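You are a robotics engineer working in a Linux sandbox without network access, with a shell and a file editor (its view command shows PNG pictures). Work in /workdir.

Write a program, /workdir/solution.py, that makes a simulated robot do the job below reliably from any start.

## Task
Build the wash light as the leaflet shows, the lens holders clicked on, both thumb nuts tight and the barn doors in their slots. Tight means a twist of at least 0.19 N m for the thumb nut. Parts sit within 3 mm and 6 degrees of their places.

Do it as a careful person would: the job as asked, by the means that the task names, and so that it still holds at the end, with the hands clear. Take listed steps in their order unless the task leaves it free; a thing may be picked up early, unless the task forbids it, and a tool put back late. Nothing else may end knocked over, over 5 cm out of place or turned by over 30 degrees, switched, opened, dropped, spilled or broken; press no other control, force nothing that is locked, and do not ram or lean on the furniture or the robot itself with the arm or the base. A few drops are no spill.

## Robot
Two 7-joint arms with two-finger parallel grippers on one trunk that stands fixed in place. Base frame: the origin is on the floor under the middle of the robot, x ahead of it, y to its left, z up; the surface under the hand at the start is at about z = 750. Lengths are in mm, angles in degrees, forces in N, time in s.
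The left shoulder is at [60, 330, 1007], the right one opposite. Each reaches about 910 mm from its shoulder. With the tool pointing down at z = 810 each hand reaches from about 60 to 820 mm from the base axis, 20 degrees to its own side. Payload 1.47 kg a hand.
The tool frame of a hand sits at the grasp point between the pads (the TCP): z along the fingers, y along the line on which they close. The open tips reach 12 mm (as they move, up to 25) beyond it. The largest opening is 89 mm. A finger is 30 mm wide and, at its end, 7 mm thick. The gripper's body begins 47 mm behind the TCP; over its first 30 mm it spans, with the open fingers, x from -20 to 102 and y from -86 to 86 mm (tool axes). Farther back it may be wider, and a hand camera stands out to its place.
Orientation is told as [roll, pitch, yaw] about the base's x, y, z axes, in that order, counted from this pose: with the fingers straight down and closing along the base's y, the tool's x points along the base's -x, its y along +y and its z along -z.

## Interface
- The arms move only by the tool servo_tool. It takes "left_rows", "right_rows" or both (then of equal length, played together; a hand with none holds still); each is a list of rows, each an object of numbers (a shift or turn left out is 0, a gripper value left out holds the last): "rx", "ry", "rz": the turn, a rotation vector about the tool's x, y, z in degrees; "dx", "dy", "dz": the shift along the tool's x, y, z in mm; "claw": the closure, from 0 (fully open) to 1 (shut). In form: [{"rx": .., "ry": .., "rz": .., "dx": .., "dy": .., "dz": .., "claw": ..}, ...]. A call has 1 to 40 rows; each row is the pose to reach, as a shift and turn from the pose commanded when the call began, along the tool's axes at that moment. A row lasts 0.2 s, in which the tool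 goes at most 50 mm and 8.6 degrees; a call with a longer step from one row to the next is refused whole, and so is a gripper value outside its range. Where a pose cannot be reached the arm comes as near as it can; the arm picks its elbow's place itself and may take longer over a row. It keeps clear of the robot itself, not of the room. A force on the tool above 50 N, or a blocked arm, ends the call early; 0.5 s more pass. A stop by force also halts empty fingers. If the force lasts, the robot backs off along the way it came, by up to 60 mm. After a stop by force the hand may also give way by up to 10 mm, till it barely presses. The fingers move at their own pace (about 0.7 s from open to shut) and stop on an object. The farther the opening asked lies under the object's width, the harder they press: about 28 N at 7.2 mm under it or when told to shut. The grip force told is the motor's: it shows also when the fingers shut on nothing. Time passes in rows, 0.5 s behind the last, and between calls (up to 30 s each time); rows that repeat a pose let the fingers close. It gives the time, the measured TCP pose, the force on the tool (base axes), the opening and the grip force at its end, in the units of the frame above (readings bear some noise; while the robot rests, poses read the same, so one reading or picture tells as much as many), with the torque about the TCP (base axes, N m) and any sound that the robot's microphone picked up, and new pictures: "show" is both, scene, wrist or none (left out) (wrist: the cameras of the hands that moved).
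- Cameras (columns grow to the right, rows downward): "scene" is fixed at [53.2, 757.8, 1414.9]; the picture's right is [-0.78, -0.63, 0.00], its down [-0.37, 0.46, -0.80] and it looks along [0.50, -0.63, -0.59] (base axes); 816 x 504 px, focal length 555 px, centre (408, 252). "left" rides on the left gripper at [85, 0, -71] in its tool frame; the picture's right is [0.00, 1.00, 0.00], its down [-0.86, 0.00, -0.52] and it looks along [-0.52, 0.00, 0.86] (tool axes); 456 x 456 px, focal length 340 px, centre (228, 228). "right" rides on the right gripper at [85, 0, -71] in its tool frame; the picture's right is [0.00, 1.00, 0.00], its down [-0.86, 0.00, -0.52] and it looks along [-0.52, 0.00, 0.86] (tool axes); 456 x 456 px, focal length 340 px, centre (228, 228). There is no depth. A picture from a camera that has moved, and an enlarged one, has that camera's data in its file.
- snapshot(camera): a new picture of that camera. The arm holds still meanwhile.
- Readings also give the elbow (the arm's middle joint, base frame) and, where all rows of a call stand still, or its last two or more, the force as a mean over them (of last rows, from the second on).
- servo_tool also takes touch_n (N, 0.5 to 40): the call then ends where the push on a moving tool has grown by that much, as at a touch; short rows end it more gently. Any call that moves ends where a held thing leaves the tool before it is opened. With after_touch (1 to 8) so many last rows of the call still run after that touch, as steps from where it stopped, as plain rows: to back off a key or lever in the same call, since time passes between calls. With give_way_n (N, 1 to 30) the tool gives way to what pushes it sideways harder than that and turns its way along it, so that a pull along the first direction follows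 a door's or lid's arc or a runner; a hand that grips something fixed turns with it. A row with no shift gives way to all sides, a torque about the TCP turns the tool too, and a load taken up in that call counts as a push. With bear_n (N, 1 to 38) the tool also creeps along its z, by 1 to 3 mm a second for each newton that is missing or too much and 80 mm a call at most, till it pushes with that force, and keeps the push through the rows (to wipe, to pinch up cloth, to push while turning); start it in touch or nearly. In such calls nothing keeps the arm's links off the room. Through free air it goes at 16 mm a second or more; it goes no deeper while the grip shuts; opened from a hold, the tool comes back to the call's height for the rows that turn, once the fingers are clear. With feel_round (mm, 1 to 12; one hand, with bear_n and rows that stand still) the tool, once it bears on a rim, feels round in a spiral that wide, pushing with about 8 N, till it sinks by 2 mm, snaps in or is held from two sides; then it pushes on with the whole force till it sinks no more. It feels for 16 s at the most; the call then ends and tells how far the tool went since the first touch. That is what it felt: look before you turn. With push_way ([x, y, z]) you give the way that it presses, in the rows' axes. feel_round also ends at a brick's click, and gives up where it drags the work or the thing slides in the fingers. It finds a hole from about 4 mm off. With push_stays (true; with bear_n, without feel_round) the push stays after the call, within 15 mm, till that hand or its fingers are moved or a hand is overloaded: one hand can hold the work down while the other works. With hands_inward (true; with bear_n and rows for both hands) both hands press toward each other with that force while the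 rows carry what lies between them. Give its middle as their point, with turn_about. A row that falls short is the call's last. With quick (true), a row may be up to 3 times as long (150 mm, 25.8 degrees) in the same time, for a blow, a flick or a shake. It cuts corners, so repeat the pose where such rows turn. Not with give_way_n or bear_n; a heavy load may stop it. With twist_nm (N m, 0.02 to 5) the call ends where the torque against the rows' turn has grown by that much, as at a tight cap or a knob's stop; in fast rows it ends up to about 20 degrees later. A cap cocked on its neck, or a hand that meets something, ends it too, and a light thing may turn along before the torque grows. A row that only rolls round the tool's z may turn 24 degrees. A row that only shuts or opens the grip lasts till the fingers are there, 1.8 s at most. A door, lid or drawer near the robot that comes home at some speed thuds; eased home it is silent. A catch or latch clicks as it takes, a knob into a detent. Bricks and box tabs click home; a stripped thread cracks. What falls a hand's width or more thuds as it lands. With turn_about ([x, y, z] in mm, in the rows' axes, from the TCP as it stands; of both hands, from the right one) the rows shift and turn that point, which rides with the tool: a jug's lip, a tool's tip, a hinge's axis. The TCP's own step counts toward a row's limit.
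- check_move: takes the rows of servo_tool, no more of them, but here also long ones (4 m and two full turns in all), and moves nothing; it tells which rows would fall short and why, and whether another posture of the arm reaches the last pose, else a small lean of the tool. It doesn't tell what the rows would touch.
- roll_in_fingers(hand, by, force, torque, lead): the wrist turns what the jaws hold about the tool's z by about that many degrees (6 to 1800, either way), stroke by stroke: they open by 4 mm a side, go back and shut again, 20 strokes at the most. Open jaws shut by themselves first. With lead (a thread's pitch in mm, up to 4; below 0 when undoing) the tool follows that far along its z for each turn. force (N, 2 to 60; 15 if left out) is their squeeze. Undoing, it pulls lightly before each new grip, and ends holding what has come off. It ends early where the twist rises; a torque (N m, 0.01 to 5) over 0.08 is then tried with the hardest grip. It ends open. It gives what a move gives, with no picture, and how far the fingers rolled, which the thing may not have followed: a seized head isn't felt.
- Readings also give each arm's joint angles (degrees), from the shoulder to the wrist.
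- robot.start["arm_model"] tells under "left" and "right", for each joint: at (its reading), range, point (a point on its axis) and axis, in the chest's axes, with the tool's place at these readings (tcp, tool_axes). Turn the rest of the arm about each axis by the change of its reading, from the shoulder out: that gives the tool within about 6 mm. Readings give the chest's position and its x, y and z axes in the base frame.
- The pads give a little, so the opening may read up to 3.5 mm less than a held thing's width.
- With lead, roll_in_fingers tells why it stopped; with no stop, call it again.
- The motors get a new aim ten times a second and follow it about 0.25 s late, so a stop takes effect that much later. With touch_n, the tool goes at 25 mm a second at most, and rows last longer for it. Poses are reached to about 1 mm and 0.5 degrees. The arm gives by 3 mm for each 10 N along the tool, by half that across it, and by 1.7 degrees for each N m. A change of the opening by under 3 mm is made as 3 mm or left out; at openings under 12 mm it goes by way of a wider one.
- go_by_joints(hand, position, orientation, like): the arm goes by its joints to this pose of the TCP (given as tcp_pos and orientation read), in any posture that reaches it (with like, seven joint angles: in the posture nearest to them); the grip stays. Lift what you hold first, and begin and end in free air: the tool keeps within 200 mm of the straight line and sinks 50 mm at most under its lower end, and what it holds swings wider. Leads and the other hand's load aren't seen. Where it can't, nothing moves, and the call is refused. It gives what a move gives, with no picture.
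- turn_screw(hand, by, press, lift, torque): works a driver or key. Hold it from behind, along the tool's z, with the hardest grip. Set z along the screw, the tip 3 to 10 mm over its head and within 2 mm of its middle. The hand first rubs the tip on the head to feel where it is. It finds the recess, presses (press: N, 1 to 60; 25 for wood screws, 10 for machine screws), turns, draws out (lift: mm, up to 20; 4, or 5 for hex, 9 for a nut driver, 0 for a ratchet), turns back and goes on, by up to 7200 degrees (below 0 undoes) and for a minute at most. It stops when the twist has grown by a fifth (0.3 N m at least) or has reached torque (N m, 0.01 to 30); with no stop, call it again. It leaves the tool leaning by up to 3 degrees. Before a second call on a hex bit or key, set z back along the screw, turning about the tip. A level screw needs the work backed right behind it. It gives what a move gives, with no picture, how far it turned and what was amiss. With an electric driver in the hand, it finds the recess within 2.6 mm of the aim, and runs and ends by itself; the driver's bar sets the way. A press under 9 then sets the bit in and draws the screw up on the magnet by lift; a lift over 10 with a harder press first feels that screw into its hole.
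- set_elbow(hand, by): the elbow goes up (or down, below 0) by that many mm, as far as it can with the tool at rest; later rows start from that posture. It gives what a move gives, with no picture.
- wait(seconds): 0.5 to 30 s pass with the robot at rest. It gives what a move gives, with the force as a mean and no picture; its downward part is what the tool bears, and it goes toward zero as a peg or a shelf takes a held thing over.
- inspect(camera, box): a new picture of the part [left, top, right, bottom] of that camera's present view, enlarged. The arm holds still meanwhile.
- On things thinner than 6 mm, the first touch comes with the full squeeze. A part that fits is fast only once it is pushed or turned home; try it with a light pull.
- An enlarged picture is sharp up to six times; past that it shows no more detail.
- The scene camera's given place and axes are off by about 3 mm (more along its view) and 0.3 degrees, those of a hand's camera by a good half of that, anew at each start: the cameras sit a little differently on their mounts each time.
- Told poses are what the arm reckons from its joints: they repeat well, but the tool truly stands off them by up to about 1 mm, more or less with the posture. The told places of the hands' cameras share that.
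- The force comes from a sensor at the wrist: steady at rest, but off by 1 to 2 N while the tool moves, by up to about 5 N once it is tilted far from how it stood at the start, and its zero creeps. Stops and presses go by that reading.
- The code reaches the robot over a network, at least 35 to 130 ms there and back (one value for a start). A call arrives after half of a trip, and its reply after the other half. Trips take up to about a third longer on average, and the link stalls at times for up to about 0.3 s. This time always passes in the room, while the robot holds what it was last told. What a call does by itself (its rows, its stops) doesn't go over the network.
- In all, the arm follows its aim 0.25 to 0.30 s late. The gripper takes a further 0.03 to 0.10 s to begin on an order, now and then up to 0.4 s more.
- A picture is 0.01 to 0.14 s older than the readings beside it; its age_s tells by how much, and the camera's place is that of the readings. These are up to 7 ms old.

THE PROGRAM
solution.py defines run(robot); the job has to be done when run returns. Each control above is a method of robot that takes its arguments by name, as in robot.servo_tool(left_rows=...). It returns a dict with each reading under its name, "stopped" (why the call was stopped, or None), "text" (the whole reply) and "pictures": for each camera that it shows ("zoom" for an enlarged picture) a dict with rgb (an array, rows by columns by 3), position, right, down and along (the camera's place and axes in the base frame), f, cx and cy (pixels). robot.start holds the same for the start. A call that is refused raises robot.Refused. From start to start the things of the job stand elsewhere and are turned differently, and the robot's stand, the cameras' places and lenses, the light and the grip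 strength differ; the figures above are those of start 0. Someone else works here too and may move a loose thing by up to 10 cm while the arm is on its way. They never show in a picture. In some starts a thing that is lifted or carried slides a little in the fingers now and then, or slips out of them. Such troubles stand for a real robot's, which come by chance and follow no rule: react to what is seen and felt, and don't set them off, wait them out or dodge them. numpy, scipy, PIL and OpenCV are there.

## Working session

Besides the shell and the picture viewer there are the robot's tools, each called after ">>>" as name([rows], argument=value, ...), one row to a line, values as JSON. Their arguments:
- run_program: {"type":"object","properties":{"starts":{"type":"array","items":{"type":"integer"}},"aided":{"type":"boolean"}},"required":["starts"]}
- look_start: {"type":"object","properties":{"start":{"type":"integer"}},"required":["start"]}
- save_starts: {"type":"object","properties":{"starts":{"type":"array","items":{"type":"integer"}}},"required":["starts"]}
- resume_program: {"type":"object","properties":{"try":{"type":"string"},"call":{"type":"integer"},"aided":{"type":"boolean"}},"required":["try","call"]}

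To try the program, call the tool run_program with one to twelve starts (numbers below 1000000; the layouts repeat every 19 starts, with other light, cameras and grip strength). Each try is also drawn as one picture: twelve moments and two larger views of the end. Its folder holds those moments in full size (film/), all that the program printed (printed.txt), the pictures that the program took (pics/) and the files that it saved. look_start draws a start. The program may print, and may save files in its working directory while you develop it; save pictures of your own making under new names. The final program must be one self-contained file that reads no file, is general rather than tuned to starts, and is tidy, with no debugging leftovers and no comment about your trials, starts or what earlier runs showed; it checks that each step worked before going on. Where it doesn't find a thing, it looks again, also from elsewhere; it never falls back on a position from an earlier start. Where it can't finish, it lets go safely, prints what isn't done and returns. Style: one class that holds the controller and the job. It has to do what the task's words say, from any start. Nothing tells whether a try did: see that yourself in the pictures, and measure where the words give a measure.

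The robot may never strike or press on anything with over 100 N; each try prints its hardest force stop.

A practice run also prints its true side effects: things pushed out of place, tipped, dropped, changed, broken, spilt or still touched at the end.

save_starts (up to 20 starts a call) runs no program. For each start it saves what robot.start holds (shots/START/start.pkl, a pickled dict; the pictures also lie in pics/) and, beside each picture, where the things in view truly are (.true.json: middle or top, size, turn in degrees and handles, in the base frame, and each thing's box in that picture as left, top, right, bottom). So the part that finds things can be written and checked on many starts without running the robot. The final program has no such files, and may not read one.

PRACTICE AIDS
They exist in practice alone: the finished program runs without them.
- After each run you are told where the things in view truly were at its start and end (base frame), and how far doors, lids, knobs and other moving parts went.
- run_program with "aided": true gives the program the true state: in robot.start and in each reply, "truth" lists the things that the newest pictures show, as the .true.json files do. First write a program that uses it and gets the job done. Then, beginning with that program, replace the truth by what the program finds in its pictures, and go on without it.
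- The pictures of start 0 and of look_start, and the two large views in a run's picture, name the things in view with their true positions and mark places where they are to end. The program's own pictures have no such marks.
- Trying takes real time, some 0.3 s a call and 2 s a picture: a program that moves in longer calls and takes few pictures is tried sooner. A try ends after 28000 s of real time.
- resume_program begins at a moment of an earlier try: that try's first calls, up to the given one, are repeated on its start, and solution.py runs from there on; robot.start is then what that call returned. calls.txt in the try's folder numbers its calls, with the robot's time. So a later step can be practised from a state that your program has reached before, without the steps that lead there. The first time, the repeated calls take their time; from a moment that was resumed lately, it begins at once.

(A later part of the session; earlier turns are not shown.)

>>> run_program(starts=[39,40,42,48,50,51,52,53,54,55,56,68], aided=true)

```text
start 39: the program ran to its end; ended at 1047 s after 348 calls; force stops 0; side effects: none; picture: runs/025_start39/film.png
truly, at the start (base frame, mm): wash light housing middle [421.0, 57.0, 800.0], turned -87.0 degrees; frosted lens middle [244.0, -38.0, 758.0], turned 17.0 degrees; frosted lens middle [267.0, -203.0, 758.0], turned -45.0 degrees; frosted lens middle [466.0, -87.0, 758.0], turned 100.0 degrees; frosted lens middle [351.0, -91.0, 758.0], turned 133.0 degrees; front cover middle [561.0, 381.0, 774.0], turned 1.0 degrees; cover spacer middle [323.0, 196.0, 765.0], turned -83.0 degrees; cover spacer middle [489.0, 226.0, 765.0], turned -146.0 degrees; long barn door middle [567.0, -247.0, 800.0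], turned -93.0 degrees; long barn door middle [527.0, -245.0, 800.0], turned -93.0 degrees; short barn door middle [486.0, -243.0, 800.0], turned -93.0 degrees; short barn door middle [446.0, -240.0, 800.0], turned -93.0 degrees; lens holder middle [253.0, 87.0, 760.0], turned 163.0 degrees; lens holder middle [396.0, 314.0, 760.0], turned -171.0 degrees; lens holder middle [260.0, 303.0, 760.0], turned -57.0 degrees; lens holder middle [568.0, 106.0, 760.0], turned -85.0 degrees
truly, at the end (base frame, mm): wash light housing middle [420.0, 56.0, 800.0], turned -88.0 degrees; frosted lens middle [439.0, 28.0, 827.0], turned 4.0 degrees; frosted lens middle [381.0, 27.0, 827.0], turned 15.0 degrees; frosted lens middle [437.0, 86.0, 827.0], turned 86.0 degrees; frosted lens middle [379.0, 84.0, 827.0], turned 135.0 degrees; front cover middle [409.0, 56.0, 829.0], turned 91.0 degrees; long barn door middle [467.0, 57.0, 875.0], turned 92.0 degrees; long barn door middle [351.0, 55.0, 875.0], turned -88.0 degrees; short barn door middle [411.0, -30.0, 875.0], turned -178.0 degrees; short barn door middle [407.0, 142.0, 875.0], turned -179.0 degrees; thumb nut middle [407.0, 116.0, 849.0], turned -82.0 degrees; thumb nut middle [411.0, -4.0, 849.0], turned 156.0 degrees; door holder middle [507.0, -244.0, 763.0], turned -93.0 degrees
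  TRUE held frosted lens [ 1.6 -0.9 -0.9] tilt 0 0
The wash light is built.

start 40: the program ran to its end; ended at 1292 s after 401 calls; force stops 0; side effects: none; picture: runs/025_start40/film.png
truly, at the start (base frame, mm): wash light housing middle [630.0, 64.0, 800.0], turned -88.0 degrees; frosted lens middle [452.0, -243.0, 758.0], turned 155.0 degrees; frosted lens middle [489.0, -150.0, 758.0], turned -162.0 degrees; frosted lens middle [433.0, -63.0, 758.0], turned 176.0 degrees; frosted lens middle [593.0, -98.0, 758.0], turned -30.0 degrees; front cover middle [743.0, 336.0, 774.0], turned -87.0 degrees; cover spacer middle [812.0, 81.0, 765.0], turned -29.0 degrees; cover spacer middle [681.0, -107.0, 765.0], turned -36.0 degrees; long barn door middle [677.0, -243.0, 800.0], turned -77.0 degrees; long barn door middle [638.0, -253.0, 800.0], turned -77.0 degrees; short barn door middle [597.0, -262.0, 800.0], turned -77.0 degrees; short barn door middle [558.0, -271.0, 800.0], turned -77.0 degrees; lens holder middle [514.0, 245.0, 760.0], turned -119.0 degrees; lens holder middle [477.0, 117.0, 760.0], turned 17.0 degrees; lens holder middle [434.0, 192.0, 760.0], turned 88.0 degrees; lens holder middle [565.0, 424.0, 760.0], turned 57.0 degrees
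truly, at the end (base frame, mm): wash light housing middle [629.0, 64.0, 800.0], turned -88.0 degrees; frosted lens middle [588.0, 92.0, 827.0], turned 124.0 degrees; frosted lens middle [648.0, 36.0, 827.0], turned -26.0 degrees; frosted lens middle [590.0, 34.0, 827.0], turned -62.0 degrees; front cover middle [618.0, 63.0, 829.0], turned -89.0 degrees; long barn door middle [560.0, 62.0, 875.0], turned 91.0 degrees; long barn door middle [676.0, 64.0, 875.0], turned -89.0 degrees; short barn door middle [620.0, -24.0, 875.0], turned -179.0 degrees; short barn door middle [616.0, 149.0, 875.0], turned -179.0 degrees; thumb nut middle [620.0, 4.0, 849.0], turned -160.0 degrees
  TRUE held lens holder [-0.7 -0.5 -2.9] tilt 1 0
   [150] servo_tool stopped=stopped in row 11 (left hand): the held thing left the tool; the commanded pose is now the measured on
Trying again: it slipped out of the fingers.
  search lens [467. -69. 771.]
  noted lens [ 453. -142.  759.] tilt 2
  TRUE held long barn door [0.3 0.7 4.5] tilt 0 0
Trying again: it does not go in.
  TRUE held long barn door [-0.7 -0.9 11.2] tilt 44 45
  shown [-0.9   1.79 10.65  0.06  0.14] 0.94 256
The wash light is built.

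start 42: the program ran to its end; ended at 1139 s after 381 calls; force stops 0; side effects: none; picture: runs/025_start42/film.png
truly, at the start (base frame, mm): wash light housing middle [493.0, 179.0, 800.0], turned 26.0 degrees; frosted lens middle [420.0, -91.0, 758.0], turned -97.0 degrees; frosted lens middle [355.0, -178.0, 758.0], turned -174.0 degrees; frosted lens middle [297.0, -273.0, 758.0], turned -154.0 degrees; frosted lens middle [418.0, -26.0, 758.0], turned 92.0 degrees; front cover middle [604.0, 430.0, 774.0], turned 35.0 degrees; cover spacer middle [367.0, -76.0, 765.0], turned -94.0 degrees; cover spacer middle [350.0, 425.0, 765.0], turned -69.0 degrees; long barn door middle [613.0, -192.0, 800.0], turned -86.0 degrees; long barn door middle [573.0, -195.0, 800.0], turned -86.0 degrees; short barn door middle [532.0, -198.0, 800.0], turned -86.0 degrees; short barn door middle [492.0, -200.0, 800.0], turned -86.0 degrees; lens holder middle [276.0, 48.0, 760.0], turned 9.0 degrees; lens holder middle [394.0, 512.0, 760.0], turned 163.0 degrees; lens holder middle [296.0, 227.0, 760.0], turned 15.0 degrees; lens holder middle [311.0, 294.0, 760.0], turned -130.0 degrees
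truly, at the end (base frame, mm): wash light housing middle [493.0, 180.0, 800.0], turned 26.0 degrees; frosted lens middle [459.0, 183.0, 827.0], turned 5.0 degrees; frosted lens middle [485.0, 131.0, 827.0], turned 137.0 degrees; frosted lens middle [511.0, 208.0, 827.0], turned -128.0 degrees; frosted lens middle [536.0, 156.0, 827.0], turned -122.0 degrees; front cover middle [498.0, 170.0, 829.0], turned 25.0 degrees; long barn door middle [523.0, 117.0, 875.0], turned -155.0 degrees; long barn door middle [473.0, 223.0, 875.0], turned -155.0 degrees; short barn door middle [421.0, 133.0, 875.0], turned -65.0 degrees; short barn door middle [576.0, 206.0, 875.0], turned -65.0 degrees; thumb nut middle [444.0, 144.0, 849.0], turned 26.0 degrees; thumb nut middle [552.0, 196.0, 849.0], turned 33.0 degrees; door holder middle [553.0, -196.0, 763.0], turned -86.0 degrees
   [224] servo_tool stopped=stopped in row 5 (left hand): the held thing left the tool; the commanded pose is now the measured one
Trying again: it slipped out of the fingers.
  search thumb nut [307. -13. 785.]
  noted thumb nut [306. -15. 760.] tilt 0
   [244] servo_tool stopped=stopped in row 13 (left hand): the held thing left the tool; the commanded pose is now the measured on
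Trying again: it slipped out of the fingers.
  search thumb nut [452.  20. 855.]
  noted thumb nut [427.   5. 760.] tilt 0
  TRUE held long barn door [0.1 0.3 4. ] tilt 0 0
The wash light is built.

start 48: the program ran to its end; ended at 1198 s after 400 calls; force stops 0; side effects: none; picture: runs/025_start48/film.png
truly, at the start (base frame, mm): wash light housing middle [462.0, 6.0, 800.0], turned -89.0 degrees; frosted lens middle [317.0, -275.0, 758.0], turned -108.0 degrees; frosted lens middle [578.0, -162.0, 758.0], turned 7.0 degrees; frosted lens middle [444.0, -189.0, 758.0], turned -57.0 degrees; frosted lens middle [377.0, -182.0, 758.0], turned 173.0 degrees; front cover middle [580.0, 277.0, 774.0], turned 74.0 degrees; cover spacer middle [580.0, -21.0, 765.0], turned -66.0 degrees; cover spacer middle [407.0, 302.0, 765.0], turned -149.0 degrees; long barn door middle [644.0, -287.0, 800.0], turned -98.0 degrees; long barn door middle [604.0, -282.0, 800.0], turned -98.0 degrees; short barn door middle [563.0, -276.0, 800.0], turned -98.0 degrees; short barn door middle [524.0, -270.0, 800.0], turned -98.0 degrees; lens holder middle [451.0, 152.0, 760.0], turned 119.0 degrees; lens holder middle [280.0, -39.0, 760.0], turned -22.0 degrees; lens holder middle [608.0, 48.0, 760.0], turned -47.0 degrees; lens holder middle [359.0, 205.0, 760.0], turned -168.0 degrees
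truly, at the end (base frame, mm): wash light housing middle [462.0, 6.0, 800.0], turned -89.0 degrees; frosted lens middle [480.0, 35.0, 827.0], turned 132.0 degrees; frosted lens middle [481.0, -23.0, 827.0], turned 7.0 degrees; frosted lens middle [422.0, 34.0, 827.0], turned 110.0 degrees; front cover middle [451.0, 5.0, 829.0], turned -90.0 degrees; long barn door middle [509.0, 6.0, 875.0], turned -90.0 degrees; long barn door middle [392.0, 6.0, 875.0], turned 90.0 degrees; short barn door middle [452.0, -81.0, 875.0], turned 0.0 degrees; short barn door middle [451.0, 92.0, 875.0], turned -180.0 degrees; thumb nut middle [452.0, -54.0, 849.0], turned -146.0 degrees; thumb nut middle [450.0, 66.0, 849.0], turned 91.0 degrees
Trying again: it is not where it was.
  search thumb nut [290.  73. 760.]
  noted thumb nut [ 383. -266.  760.] tilt 1
The wash light is built.

start 50: the program ran to its end; ended at 1222 s after 417 calls; force stops 0; side effects: none; picture: runs/025_start50/film.png
truly, at the start (base frame, mm): wash light housing middle [558.0, 46.0, 800.0], turned -90.0 degrees; frosted lens middle [441.0, 118.0, 758.0], turned 106.0 degrees; frosted lens middle [367.0, -24.0, 758.0], turned -24.0 degrees; frosted lens middle [676.0, -57.0, 758.0], turned 170.0 degrees; frosted lens middle [683.0, -255.0, 758.0], turned 75.0 degrees; front cover middle [630.0, 391.0, 774.0], turned -146.0 degrees; cover spacer middle [464.0, -86.0, 765.0], turned 30.0 degrees; cover spacer middle [734.0, 3.0, 765.0], turned -81.0 degrees; long barn door middle [543.0, -231.0, 800.0], turned -111.0 degrees; long barn door middle [506.0, -217.0, 800.0], turned -111.0 degrees; short barn door middle [467.0, -202.0, 800.0], turned -111.0 degrees; short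 barn door middle [430.0, -188.0, 800.0], turned -111.0 degrees; lens holder middle [444.0, 254.0, 760.0], turned -92.0 degrees; lens holder middle [680.0, 76.0, 760.0], turned 106.0 degrees; lens holder middle [703.0, 228.0, 760.0], turned -90.0 degrees; lens holder middle [450.0, 364.0, 760.0], turned 39.0 degrees
truly, at the end (base frame, mm): wash light housing middle [556.0, 46.0, 800.0], turned -91.0 degrees; frosted lens middle [516.0, 18.0, 827.0], turned -75.0 degrees; frosted lens middle [575.0, 74.0, 827.0], turned -55.0 degrees; frosted lens middle [517.0, 76.0, 827.0], turned 140.0 degrees; frosted lens middle [574.0, 17.0, 827.0], turned 73.0 degrees; front cover middle [545.0, 47.0, 829.0], turned -92.0 degrees; long barn door middle [487.0, 48.0, 875.0], turned -92.0 degrees; long barn door middle [603.0, 45.0, 875.0], turned -92.0 degrees; short barn door middle [543.0, -39.0, 875.0], turned 178.0 degrees; short barn door middle [548.0, 132.0, 875.0], turned -1.0 degrees; thumb nut middle [544.0, -14.0, 849.0], turned 137.0 degrees; door holder middle [486.0, -209.0, 763.0], turned -111.0 degrees
Trying again: it is not where it was.
  search spacer [736.   4. 765.]
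  noted spacer [803. -32. 758.] tilt 89
take up spacer ('left', 'side', 4.9, 16, 32, 'slant', 29)
  search spacer [440. 220. 764.]
  noted spacer [448. 220. 758.] tilt 89
take up spacer ('left', 'foot', 18.2, 16, 32, 'slant', 1)
The wash light is built.

start 51: the program ran to its end; ended at 1052 s after 355 calls; force stops 0; side effects: none; picture: runs/025_start51/film.png
truly, at the start (base frame, mm): wash light housing middle [441.0, -62.0, 800.0], turned -180.0 degrees; frosted lens middle [235.0, -62.0, 758.0], turned 100.0 degrees; frosted lens middle [273.0, -200.0, 758.0], turned -149.0 degrees; frosted lens middle [338.0, -351.0, 758.0], turned 170.0 degrees; frosted lens middle [328.0, 61.0, 758.0], turned 38.0 degrees; front cover middle [500.0, 375.0, 774.0], turned -124.0 degrees; cover spacer middle [249.0, 342.0, 765.0], turned 144.0 degrees; cover spacer middle [428.0, 128.0, 765.0], turned 6.0 degrees; long barn door middle [521.0, -240.0, 800.0], turned -90.0 degrees; long barn door middle [481.0, -240.0, 800.0], turned -90.0 degrees; short barn door middle [440.0, -240.0, 800.0], turned -90.0 degrees; short barn door middle [400.0, -240.0, 800.0], turned -90.0 degrees; lens holder middle [480.0, 93.0, 760.0], turned -145.0 degrees; lens holder middle [323.0, 284.0, 760.0], turned 65.0 degrees; lens holder middle [559.0, 108.0, 760.0], turned 79.0 degrees; lens holder middle [316.0, 403.0, 760.0], turned 108.0 degrees
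truly, at the end (base frame, mm): wash light housing middle [441.0, -63.0, 800.0], turned -180.0 degrees; frosted lens middle [470.0, -80.0, 827.0], turned -20.0 degrees; frosted lens middle [470.0, -23.0, 827.0], turned -60.0 degrees; frosted lens middle [412.0, -81.0, 827.0], turned -115.0 degrees; frosted lens middle [412.0, -22.0, 827.0], turned -22.0 degrees; front cover middle [442.0, -51.0, 829.0], turned 180.0 degrees; long barn door middle [442.0, -109.0, 875.0], turned 0.0 degrees; long barn door middle [442.0, 7.0, 875.0], turned -180.0 degrees; short barn door middle [356.0, -51.0, 875.0], turned 90.0 degrees; short barn door middle [528.0, -51.0, 875.0], turned -90.0 degrees; thumb nut middle [381.0, -52.0, 849.0], turned -115.0 degrees; thumb nut middle [501.0, -51.0, 849.0], turned 124.0 degrees; door holder middle [460.0, -240.0, 763.0], turned -90.0 degrees
The wash light is built.

start 52: the program ran to its end; ended at 1049 s after 349 calls; force stops 0; side effects: none; picture: runs/025_start52/film.png
truly, at the start (base frame, mm): wash light housing middle [645.0, 96.0, 800.0], turned -96.0 degrees; frosted lens middle [495.0, -35.0, 758.0], turned -44.0 degrees; frosted lens middle [529.0, -327.0, 758.0], turned -92.0 degrees; frosted lens middle [783.0, 9.0, 758.0], turned -131.0 degrees; frosted lens middle [742.0, -120.0, 758.0], turned -162.0 degrees; front cover middle [658.0, 399.0, 774.0], turned 106.0 degrees; cover spacer middle [535.0, 187.0, 765.0], turned -1.0 degrees; cover spacer middle [475.0, 231.0, 765.0], turned 107.0 degrees; long barn door middle [721.0, -240.0, 800.0], turned -90.0 degrees; long barn door middle [681.0, -240.0, 800.0], turned -90.0 degrees; short barn door middle [640.0, -240.0, 800.0],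 turned -90.0 degrees; short barn door middle [600.0, -240.0, 800.0], turned -90.0 degrees; lens holder middle [784.0, 275.0, 760.0], turned -91.0 degrees; lens holder middle [439.0, 94.0, 760.0], turned 114.0 degrees; lens holder middle [789.0, 177.0, 760.0], turned 109.0 degrees; lens holder middle [527.0, 382.0, 760.0], turned -31.0 degrees
truly, at the end (base frame, mm): wash light housing middle [645.0, 96.0, 800.0], turned -96.0 degrees; frosted lens middle [602.0, 71.0, 827.0], turned -20.0 degrees; frosted lens middle [608.0, 128.0, 827.0], turned 21.0 degrees; frosted lens middle [666.0, 123.0, 827.0], turned 148.0 degrees; frosted lens middle [660.0, 65.0, 827.0], turned -168.0 degrees; front cover middle [634.0, 97.0, 829.0], turned 84.0 degrees; long barn door middle [691.0, 91.0, 875.0], turned -96.0 degrees; long barn door middle [576.0, 103.0, 875.0], turned -96.0 degrees; short barn door middle [623.0, 11.0, 875.0], turned 174.0 degrees; short barn door middle [644.0, 183.0, 875.0], turned -6.0 degrees; thumb nut middle [628.0, 37.0, 849.0], turned -51.0 degrees; thumb nut middle [640.0, 157.0, 849.0], turned -79.0 degrees
The wash light is built.

start 53: the program ran to its end; ended at 1174 s after 383 calls; force stops 0; side effects: none; picture: runs/025_start53/film.png
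truly, at the start (base frame, mm): wash light housing middle [653.0, 100.0, 800.0], turned 108.0 degrees; frosted lens middle [533.0, -290.0, 758.0], turned -97.0 degrees; frosted lens middle [485.0, -211.0, 758.0], turned 42.0 degrees; frosted lens middle [455.0, -139.0, 758.0], turned -103.0 degrees; frosted lens middle [713.0, -299.0, 758.0], turned -133.0 degrees; front cover middle [692.0, 490.0, 774.0], turned -96.0 degrees; cover spacer middle [570.0, -88.0, 765.0], turned 98.0 degrees; cover spacer middle [429.0, -6.0, 765.0], turned -152.0 degrees; long barn door middle [715.0, -166.0, 800.0], turned -87.0 degrees; long barn door middle [675.0, -167.0, 800.0], turned -87.0 degrees; short barn door middle [634.0, -169.0, 800.0], turned -87.0 degrees; short barn door middle [594.0, -171.0, 800.0], turned -87.0 degrees; lens holder middle [507.0, 473.0, 760.0], turned 95.0 degrees; lens holder middle [479.0, 355.0, 760.0], turned 85.0 degrees; lens holder middle [587.0, 278.0, 760.0], turned 62.0 degrees; lens holder middle [466.0, 181.0, 760.0], turned -40.0 degrees
truly, at the end (base frame, mm): wash light housing middle [652.0, 100.0, 800.0], turned 107.0 degrees; frosted lens middle [682.0, 139.0, 827.0], turned -95.0 degrees; frosted lens middle [644.0, 67.0, 827.0], turned -150.0 degrees; frosted lens middle [699.0, 84.0, 827.0], turned 4.0 degrees; frosted lens middle [626.0, 121.0, 827.0], turned 142.0 degrees; front cover middle [663.0, 102.0, 829.0], turned -73.0 degrees; long barn door middle [607.0, 86.0, 875.0], turned 107.0 degrees; long barn door middle [719.0, 120.0, 875.0], turned -73.0 degrees; short barn door middle [638.0, 185.0, 875.0], turned -163.0 degrees; short barn door middle [688.0, 20.0, 875.0], turned 17.0 degrees; thumb nut middle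 [680.0, 46.0, 849.0], turned 28.0 degrees; thumb nut middle [645.0, 160.0, 849.0], turned 129.0 degrees
Trying again: it is not where it was.
  search lens [ 713. -298.  758.]
  noted lens [ 696. -359.  759.] tilt 2
  TRUE held frosted lens [ 1.  -0.2  3.1] tilt 0 0
  TRUE held short barn door [-4.5 -0.7 13.8] tilt 0 0
Trying again: it does not go in.
  TRUE held short barn door [-4.7 -0.4 12.9] tilt 45 45
  shown [-4.25  0.06 12.85 -0.39 -0.37] 0.93 179
The wash light is built.

start 54: the program ran to its end; ended at 1121 s after 374 calls; force stops 0; side effects: none; picture: runs/025_start54/film.png
truly, at the start (base frame, mm): wash light housing middle [428.0, -40.0, 800.0], turned 87.0 degrees; frosted lens middle [404.0, -232.0, 758.0], turned 59.0 degrees; frosted lens middle [343.0, -207.0, 758.0], turned -99.0 degrees; frosted lens middle [586.0, -185.0, 758.0], turned -114.0 degrees; frosted lens middle [558.0, -67.0, 758.0], turned 179.0 degrees; front cover middle [588.0, 309.0, 774.0], turned -114.0 degrees; cover spacer middle [343.0, 149.0, 765.0], turned 119.0 degrees; cover spacer middle [583.0, 50.0, 765.0], turned 15.0 degrees; long barn door middle [582.0, -376.0, 800.0], turned -85.0 degrees; long barn door middle [542.0, -380.0, 800.0], turned -85.0 degrees; short barn door middle [501.0, -384.0, 800.0], turned -85.0 degrees; short barn door middle [461.0, -387.0, 800.0], turned -85.0 degrees; lens holder middle [309.0, 65.0, 760.0], turned 28.0 degrees; lens holder middle [270.0, -125.0, 760.0], turned 80.0 degrees; lens holder middle [420.0, 239.0, 760.0], turned 79.0 degrees; lens holder middle [354.0, 218.0, 760.0], turned -49.0 degrees
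truly, at the end (base frame, mm): wash light housing middle [428.0, -40.0, 800.0], turned 87.0 degrees; frosted lens middle [408.0, -68.0, 827.0], turned 115.0 degrees; frosted lens middle [469.0, -14.0, 827.0], turned -133.0 degrees; frosted lens middle [411.0, -10.0, 827.0], turned 167.0 degrees; frosted lens middle [466.0, -71.0, 827.0], turned -95.0 degrees; front cover middle [439.0, -42.0, 829.0], turned 87.0 degrees; long barn door middle [381.0, -39.0, 875.0], turned 86.0 degrees; long barn door middle [497.0, -45.0, 875.0], turned 87.0 degrees; short barn door middle [444.0, 45.0, 875.0], turned 176.0 degrees; short barn door middle [434.0, -128.0, 875.0], turned 176.0 degrees; thumb nut middle [442.0, 19.0, 849.0], turned -117.0 degrees; thumb nut middle [435.0, -101.0, 849.0], turned -87.0 degrees
Trying again: it is not where it was.
  search spacer [583.  51. 765.]
  noted spacer [636. 105. 765.] tilt 0
The wash light is built.

start 55: the program ran to its end; ended at 1120 s after 369 calls; force stops 0; side effects: none; picture: runs/025_start55/film.png
truly, at the start (base frame, mm): wash light housing middle [456.0, 72.0, 800.0], turned -95.0 degrees; frosted lens middle [577.0, -112.0, 758.0], turned -107.0 degrees; frosted lens middle [491.0, -118.0, 758.0], turned -46.0 degrees; frosted lens middle [609.0, 166.0, 758.0], turned -172.0 degrees; frosted lens middle [490.0, -270.0, 758.0], turned 140.0 degrees; front cover middle [573.0, 364.0, 774.0], turned -4.0 degrees; cover spacer middle [346.0, -9.0, 765.0], turned -107.0 degrees; cover spacer middle [602.0, 241.0, 765.0], turned 5.0 degrees; long barn door middle [717.0, -197.0, 800.0], turned -90.0 degrees; long barn door middle [677.0, -196.0, 800.0], turned -90.0 degrees; short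 barn door middle [636.0, -196.0, 800.0], turned -90.0 degrees; short barn door middle [596.0, -195.0, 800.0], turned -90.0 degrees; lens holder middle [322.0, 189.0, 760.0], turned 133.0 degrees; lens holder middle [410.0, 221.0, 760.0], turned -180.0 degrees; lens holder middle [662.0, 226.0, 760.0], turned -11.0 degrees; lens holder middle [353.0, 431.0, 760.0], turned -139.0 degrees
truly, at the end (base frame, mm): wash light housing middle [456.0, 72.0, 800.0], turned -95.0 degrees; frosted lens middle [414.0, 47.0, 827.0], turned 112.0 degrees; frosted lens middle [472.0, 41.0, 827.0], turned -66.0 degrees; frosted lens middle [419.0, 104.0, 827.0], turned 167.0 degrees; frosted lens middle [477.0, 99.0, 827.0], turned -29.0 degrees; front cover middle [445.0, 73.0, 829.0], turned 84.0 degrees; long barn door middle [503.0, 67.0, 875.0], turned -96.0 degrees; long barn door middle [387.0, 79.0, 875.0], turned -95.0 degrees; short barn door middle [454.0, 157.0, 875.0], turned -6.0 degrees; short barn door middle [436.0, -13.0, 875.0], turned -6.0 degrees; thumb nut middle [451.0, 132.0, 849.0], turned 60.0 degrees; thumb nut middle [440.0, 13.0, 849.0], turned -162.0 degrees
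   [87] servo_tool stopped=stopped in row 10 (left hand): the held thing left the tool; the commanded pose is now the measured one
Trying again: it slipped out of the fingers.
  search lens holder [369. 107. 838.]
  noted lens holder [336. 125. 759.] tilt 0
The wash light is built.

start 56: the program did not end by itself; ended at 697 s after 294 calls; force stops 0; side effects: none; picture: runs/025_start56/film.png
truly, at the start (base frame, mm): wash light housing middle [465.0, -92.0, 800.0], turned -11.0 degrees; frosted lens middle [365.0, 38.0, 758.0], turned 8.0 degrees; frosted lens middle [232.0, -361.0, 758.0], turned 150.0 degrees; frosted lens middle [427.0, -308.0, 758.0], turned 91.0 degrees; frosted lens middle [295.0, 28.0, 758.0], turned 140.0 degrees; front cover middle [523.0, 350.0, 774.0], turned -165.0 degrees; cover spacer middle [538.0, 59.0, 765.0], turned -15.0 degrees; cover spacer middle [338.0, 208.0, 765.0], turned -101.0 degrees; long barn door middle [615.0, -304.0, 800.0], turned -95.0 degrees; long barn door middle [576.0, -301.0, 800.0], turned -95.0 degrees; short barn door middle [534.0, -297.0, 800.0], turned -95.0 degrees; short barn door middle [495.0, -293.0, 800.0], turned -95.0 degrees; lens holder middle [221.0, 55.0, 760.0], turned 118.0 degrees; lens holder middle [412.0, 191.0, 760.0], turned 120.0 degrees; lens holder middle [555.0, 172.0, 760.0], turned 70.0 degrees; lens holder middle [617.0, 130.0, 760.0], turned 7.0 degrees
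truly, at the end (base frame, mm): wash light housing middle [465.0, -92.0, 800.0], turned -11.0 degrees; front cover middle [464.0, -103.0, 829.0], turned 169.0 degrees; long barn door middle [615.0, -304.0, 800.0], turned -95.0 degrees; long barn door middle [576.0, -301.0, 800.0], turned -95.0 degrees; short barn door middle [534.0, -297.0, 800.0], turned -95.0 degrees; short barn door middle [495.0, -293.0, 800.0], turned -95.0 degrees; thumb nut middle [365.0, 113.0, 760.0], turned 64.0 degrees; door holder middle [554.0, -299.0, 763.0], turned -95.0 degrees
   [117] servo_tool stopped=stopped in row 8 (left hand): the held thing left the tool; the commanded pose is now the measured one
Trying again: it slipped out of the fingers.
  search lens [314. -49. 820.]
  noted lens [305. -24. 758.] tilt 0
  TRUE held cover spacer [-0.6  1.1 -2.6] tilt 0 0
  TRUE held front cover [-0.5 -0.6  6.5] tilt 0 0
  TRUE held front cover [ 1.3 -0.7  5.7] tilt 6 0
  search thumb nut [ 464. -103.  749.]

start 68: the program ran to its end; ended at 1110 s after 375 calls; force stops 0; side effects: none; picture: runs/025_start68/film.png
truly, at the start (base frame, mm): wash light housing middle [632.0, -5.0, 800.0], turned -178.0 degrees; frosted lens middle [470.0, -357.0, 758.0], turned 148.0 degrees; frosted lens middle [578.0, -153.0, 758.0], turned 113.0 degrees; frosted lens middle [380.0, -313.0, 758.0], turned 69.0 degrees; frosted lens middle [440.0, -212.0, 758.0], turned 91.0 degrees; front cover middle [735.0, 399.0, 774.0], turned -17.0 degrees; cover spacer middle [444.0, 77.0, 765.0], turned 64.0 degrees; cover spacer middle [556.0, 213.0, 765.0], turned 158.0 degrees; long barn door middle [687.0, -237.0, 800.0], turned -86.0 degrees; long barn door middle [647.0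, -241.0, 800.0], turned -86.0 degrees; short barn door middle [606.0, -244.0, 800.0], turned -86.0 degrees; short barn door middle [566.0, -247.0, 800.0], turned -86.0 degrees; lens holder middle [459.0, 318.0, 760.0], turned 6.0 degrees; lens holder middle [401.0, 159.0, 760.0], turned 35.0 degrees; lens holder middle [503.0, 409.0, 760.0], turned 179.0 degrees; lens holder middle [500.0, 112.0, 760.0], turned 1.0 degrees
truly, at the end (base frame, mm): wash light housing middle [608.0, 12.0, 800.0], turned -175.0 degrees; frosted lens middle [576.0, 48.0, 827.0], turned 63.0 degrees; frosted lens middle [581.0, -9.0, 827.0], turned 141.0 degrees; frosted lens middle [638.0, -4.0, 827.0], turned 74.0 degrees; frosted lens middle [633.0, 54.0, 827.0], turned 97.0 degrees; front cover middle [606.0, 23.0, 829.0], turned 4.0 degrees; long barn door middle [611.0, -35.0, 875.0], turned 4.0 degrees; long barn door middle [602.0, 80.0, 875.0], turned -176.0 degrees; short barn door middle [521.0, 16.0, 875.0], turned 94.0 degrees; short barn door middle [692.0, 29.0, 875.0], turned -85.0 degrees; thumb nut middle [667.0, 28.0, 849.0], turned -136.0 degrees; thumb nut middle [547.0, 17.0, 849.0], turned -119.0 degrees
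   [173] servo_tool stopped=stopped in row 17 (right hand): the held thing left the tool; the commanded pose is now the measured o
Trying again: it slipped out of the fingers.
  search lens [488. -50. 819.]
  noted lens [468. -68. 758.] tilt 1
The wash light is built.
```

```bash
cd /workdir; ls; ls runs | tail -30; wc -l src/*.py; tail -40 runs/025_start56/printed.txt; tail -15 runs/025_start56/calls.txt
```

```text
a.txt
b.txt
build.py
dev0.py
dev1.py
dev2.py
dev_tail.py
e1.py
e2.py
e3.py
e3a.py
e3b.py
e4.py
ed.py
geo1.py
geo2.py
geo3.py
geo4.py
geo5.py
geo6.py
lg.py
m_door.py
m_full.py
m_small.py
mont.py
montage.py
off.py
pics
runs
shots
solution.py
src
src_v016
src_v019
src_v023
start0
t1.py
t10.py
t11.py
t12.py
t13.py
t14.py
t15.py
t16.py
t17.py
t18.py
t19.py
t2.py
t20.py
t21.py
t22.py
t23.py
t24.py
t25.py
t26.py
t27.py
t28.py
t29.py
t3.py
t30.py
t4.py
t5.py
t6.py
t7.py
t8.py
t9.py
vt.py
021_start26
021_start29
022_start21
022_start25
022_start28
022_start31
023_start22
023_start24
023_start27
023_start30
024_start38
024_start41
024_start43
024_start44
024_start45
024_start46
024_start47
024_start49
025_start39
025_start40
025_start42
025_start48
025_start50
025_start51
025_start52
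025_start53
025_start54
025_start55
025_start56
025_start68
    20 src/a_head.py
    56 src/a_poses.py
   134 src/b0.py
   185 src/c_vision.py
   100 src/d_find.py
   220 src/e_hand.py
   171 src/e_locate.py
   551 src/f_robot.py
   488 src/g_job.py
  1925 total
   [117] servo_tool stopped=stopped in row 8 (left hand): the held thing left the tool; the commanded pose is now the measured one
Trying again: it slipped out of the fingers.
  search lens [314. -49. 820.]
  noted lens [305. -24. 758.] tilt 0
  TRUE held cover spacer [-0.6  1.1 -2.6] tilt 0 0
  TRUE held front cover [-0.5 -0.6  6.5] tilt 0 0
  TRUE held front cover [ 1.3 -0.7  5.7] tilt 6 0
  search thumb nut [ 464. -103.  749.]
280 658.9 s servo_tool
281 662.5 s servo_tool
282 663.4 s servo_tool
283 666.8 s servo_tool
284 671.7 s servo_tool
285 672.5 s servo_tool
286 676.2 s servo_tool
287 677.0 s servo_tool
288 681.7 s servo_tool
289 683.3 s servo_tool
290 684.2 s servo_tool
291 691.3 s servo_tool
292 692.1 s servo_tool
293 695.8 s servo_tool
294 696.6 s servo_tool
```

```bash
cd /workdir; cat src/a_head.py src/a_poses.py src/b0.py
```

```text
"""Build the wash light: lens holders, lenses, spacers, cover, thumb nuts, barn doors.

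Every part is found in the hand cameras' pictures and measured by fitting the outline of a
small model to the edges in them. A part in the fingers and the place it goes to are measured
in the same picture, and the last millimetres are made by touch.

Lengths are mm, angles degrees, poses 4 x 4 matrices in the base frame. A part's own frame
has its origin under the middle of its foot.
"""
import collections
import contextlib
import functools
import itertools
from types import SimpleNamespace

import cv2
import numpy as np
from scipy import ndimage
from scipy.spatial.transform import Rotation


# ---------------------------------------------------------------- poses and pictures

def pose(xyz=(0, 0, 0), yaw=0.0, pitch=0.0, roll=0.0):
    frame = np.eye(4)
    frame[:3, :3] = Rotation.from_euler("xyz", [roll, pitch, yaw], degrees=True).as_matrix()
    frame[:3, 3] = xyz
    return frame


def inverse(frame):
    return np.linalg.inv(frame)


def apply(frame, points):
    return np.asarray(points, float) @ frame[:3, :3].T + frame[:3, 3]


def shifted(frame, xyz):
    return pose(xyz) @ frame


def heading(frame):
    """The turn of a frame about the vertical, taken from its y axis."""
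    return np.degrees(np.arctan2(-frame[0, 1], frame[1, 1]))


def slant(frame):
    return np.degrees(np.arccos(np.clip(frame[2, 2], -1, 1)))


def wrap(angle, period=360.0):
    return (angle + period / 2) % period - period / 2


def apart(a, b):
    """Level distance between two points."""
    return float(np.hypot(a[0] - b[0], a[1] - b[1]))


def camera_of(picture):
    camera = np.eye(4)
    camera[:3] = np.stack([picture[key] for key in ("right", "down", "along", "position")], 1)
    return camera


def project(view, points):
    """Pixel (column, row) and depth of points of the base frame."""
    local = apply(inverse(view.camera), points)
    depth = np.maximum(local[..., 2], 1e-3)
    return local[..., :2] / depth[..., None] * view.f + view.centre, depth


def sample(image, pixels, blend=cv2.INTER_LINEAR):
    grid = np.clip(pixels - 0.5, -9999, 9999).astype(np.float32)
    return cv2.remap(image, grid[..., 0], grid[..., 1], blend, borderMode=cv2.BORDER_CONSTANT)


# ---------------------------------------------------------------- models of the parts

def piece(form, a, b, low, high, at, bevel, tone, flare=0.0):
    """One solid of a model. Its tone is 1 if it is lighter than what lies behind it, -1 if
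    darker, 0 if either, and None if its outline is of no use for measuring."""
    return SimpleNamespace(form=form, a=a, b=b, low=low, high=high, x=at[0], y=at[1],
                           bevel=bevel, tone=tone, flare=flare)


def disc(radius, low, high, at=(0, 0), bevel=0.0, tone=0):
    return piece("disc", radius, radius, low, high, at, bevel, tone)


def hole(radius, low, high, at=(0, 0), bevel=0.0, tone=0):
    return piece("hole", radius, radius, low, high, at, bevel, tone)


def block(half_x, half_y, low, high, at=(0, 0), bevel=0.0, tone=0, flare=0.0):
    """A box; its half length grows by flare from its foot to its top."""
    return piece("block", half_x, half_y, low, high, at, bevel, tone, flare)


def raised(model, frame):
    """A model shifted to a frame's origin."""
    x, y, z = frame[:3, 3]
    return [piece(p.form, p.a, p.b, p.low + z, p.high + z, (p.x + x, p.y + y), p.bevel, p.tone) for p in model]


def ring(radius, count=12, at=(0, 0)):
    angle = np.arange(count) * 2 * np.pi / count
    return radius * np.c_[np.cos(angle), np.sin(angle)] + at


def grid(*axes):
    return np.array(list(itertools.product(*axes)), float)


def border(half_x, half_y):
    return np.vstack([grid((-half_x, half_x), np.linspace(-0.8, 0.8, 4) * half_y),
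                      grid(np.linspace(-0.8, 0.8, 5) * half_x, (-half_y, half_y))])


def door(name, half_foot, half_top):
    model = [block(half_foot, 1, 17.5, 71.6, tone=-1, flare=half_top - half_foot),
             block(half_foot, 2.5, 13.3, 18.5, bevel=1, tone=-1), block(20, 2, 0, 15, tone=-1)]
    return SimpleNamespace(name=name, colour="black", length=half_top, model=model,
                           solid=[block(max(half_foot, half_top), 3, 0, 72)],
                           width=2.0, tips=44.0, opening=17, foot=11.0, foot_width=40.0,
                           entry=11.0, entered=4.0, stop=0.0, turns=HALF_TURN, symmetry=HALF_TURN)


def is_door(kind):
    return kind is SHORT_DOOR or kind is LONG_DOOR


def seated(kind, off):
    """Whether a part that is so far off its seat is in it; a thumb nut only has to sit on its stud."""
    proud = NUT.entry if kind is NUT else 4.5 if is_door(kind) else 3.0
    return off is not None and np.hypot(*off[:2]) < 2.8 and off[2] < proud


LEDS = grid((-29, 29), (-29, 29))
STUDS = grid((-60, 60), (0,))
SOCKETS = [(0, -58, 0), (0, 58, 0), (-86, 0, 90), (86, 0, 90)]
BOARD, STUD_TOP, PLATE, SOCKET_TOP, RACK_FLOOR = 56.0, 101.0, 34.0, 45.0, 14.0
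COVER_FOOT, THREAD = 55.0, 3.5
ANY_TURN, HALF_TURN = tuple(range(0, 360, 15)), (0, 180)

# A kind of thing has a model for measuring, a solid for keeping clear of it and a pattern for
# finding it: (colour, height, points in plan). A part also has the width and the height above
# its foot at which the fingertips take it, and the opening with which they come.
HOUSING = SimpleNamespace(
    name="housing",
    model=[block(80, 54, BOARD - 0.8, BOARD, tone=1)] + [disc(5.4, 60.7, 60.7, at) for at in LEDS]
    + [disc(3, BOARD, STUD_TOP, at, tone=None) for at in STUDS],
    solid=[block(87, 66, 0, BOARD), block(105, 18, 0, 48), block(94, 3, 0, 43, (0, 82))]
    + [block(3, 42, 0, 43, (x, 42)) for x in (-91, 91)] + [disc(4, 0, STUD_TOP, at) for at in STUDS],
    pattern=[("pale", BOARD, np.vstack([border(74, 49), grid((-8, 8), (-8, 8))])),
             ("dim", BOARD - 1, border(84, 58)), ("bare", 30, border(120, 104))])
COVER = SimpleNamespace(
    name="cover", colour="any", width=20.0, tips=PLATE + 2.5, opening=40, entry=15.0, entered=3.0, stop=0.0,
    turns=ANY_TURN, symmetry=HALF_TURN,
    model=[block(93, 65, 0, PLATE, tone=None), block(93, 65, PLATE, PLATE), disc(10, PLATE, 48, bevel=0.8, tone=-1)]
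    + [block(*((6, 24) if turn else (24, 6)), PLATE, SOCKET_TOP, (x, y), tone=-1) for x, y, turn in SOCKETS]
    + [hole(15.45, PLATE - 1.5, PLATE, at) for at in LEDS] + [hole(3.4, PLATE - 1.5, PLATE, at) for at in STUDS],
    solid=[block(93, 65, 0, PLATE), disc(10, 0, 48)]
    + [block(*((6, 24) if turn else (24, 6)), 0, SOCKET_TOP, (x, y)) for x, y, turn in SOCKETS],
    pattern=[("grey", PLATE, np.vstack([grid((-80, -55, 55, 80), (-55, -38, 38, 55)), grid((0,), (-30, 30))])),
             ("dark", SOCKET_TOP - 3, np.vstack([grid((-86, 86), (-15, 0, 15)), grid((-15, 0, 15), (-58, 58))])),
             ("bare", PLATE / 2, border(110, 82))])
RACK = SimpleNamespace(
    name="door rack",
    model=[block(44.8, 77.5, 0, RACK_FLOOR, bevel=0.8), block(44.5, 77.4, RACK_FLOOR - 0.3, RACK_FLOOR - 0.3)]
    + [block(20.7, 2.7, 25, 25, (0, y), tone=-1) for y in (-60, -20, 20, 60)],
    solid=[block(45, 78, 0, 25)],
    pattern=[("brown", RACK_FLOOR, grid((-38, -15, 15, 38), (-72, -42, 0))),
             ("bare", 10, np.vstack([grid((-35, 0, 35), (-92,)), grid((-60, 60), (-75, -50))]))])
HOLDER = SimpleNamespace(
    name="lens holder", colour="black", width=35.5, tips=6.5, opening=54, foot=8.5, foot_width=35.5,
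    entry=5.0, entered=2.5, stop=0.0, turns=ANY_TURN, symmetry=ANY_TURN,
    model=[disc(18, 0, 20, bevel=0.5), hole(14.6, 3, 20, bevel=0.8)], solid=[disc(18, 0, 20)],
    pattern=[("dark", 18, np.vstack([ring(15), ring(11, 6)])), ("bare", 12, ring(27, 16))])
LENS = SimpleNamespace(
    name="lens", colour="grey", width=36.0, tips=8.8, opening=54, foot=5.5, foot_width=27.6,
    entry=7.5, entered=2.2, stop=0.0, turns=ANY_TURN, symmetry=ANY_TURN,
    model=[disc(13.8, 0, 8, bevel=0.8), disc(18, 7, 16, bevel=0.4)], solid=[disc(18, 0, 16)],
    pattern=[("pale", 14, np.vstack([ring(14), ring(6, 4)])), ("bare", 11, ring(25, 16))])
SPACER = SimpleNamespace(
    name="spacer", colour="grey", width=16.0, tips=10.0, opening=36, foot=13.0, foot_width=16.0,
    entry=45.0, entered=33.0, stop=22.0, turns=ANY_TURN, symmetry=ANY_TURN,
    model=[disc(8, 0, 30, bevel=0.5), hole(3.4, 0, 30, bevel=1, tone=1)], solid=[disc(8, 0, 30)],
    pattern=[("grey", 27, ring(6, 8)), ("bare", 24, ring(15, 16))])
NUT = SimpleNamespace(
    name="thumb nut", colour="brass", width=25.3, tips=8.0, opening=44, foot=6.5, foot_width=18.0,
    entry=12.0, entered=8.5, stop=THREAD, turns=ANY_TURN, symmetry=ANY_TURN,
    model=[disc(9, 0, 8), disc(12.2, 8, 20), hole(3.5, 0, 20, tone=1)], solid=[disc(13, 0, 20)],
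    pattern=[("brass", 18, np.vstack([ring(9.5, 8), ring(6, 4)])), ("bare", 14, ring(19, 16))])
SHORT_DOOR, LONG_DOOR = door("short barn door", 45.6, 30), door("long barn door", 73.9, 79.3)
HOLDER_FLOOR = [hole(9, 0, 2, tone=-1)]
SPACER_TOP = [disc(7.8, 30, 30), hole(3.6, 29, 30, bevel=0.5, tone=1)]
RACKED = [(SHORT_DOOR, -60), (SHORT_DOOR, -20), (LONG_DOOR, 20), (LONG_DOOR, 60)]


YOKE = np.c_[grid(range(-60, 61, 10), (83,)), [32.0] * 13]

# The leaflet's steps: which kind of part goes where in the housing's frame.
STEPS = [[(HOLDER, pose((*at, BOARD))) for at in LEDS],
         [(LENS, pose((*at, BOARD + 12.5))) for at in LEDS],
         [(SPACER, pose((*at, BOARD))) for at in STUDS],
         [(COVER, pose((0, 0, COVER_FOOT)))],
         [(NUT, pose((*at, COVER_FOOT + PLATE))) for at in STUDS],
         [(SHORT_DOOR if turn else LONG_DOOR, pose((x, y, COVER_FOOT + PLATE), turn)) for x, y, turn in SOCKETS]]
```

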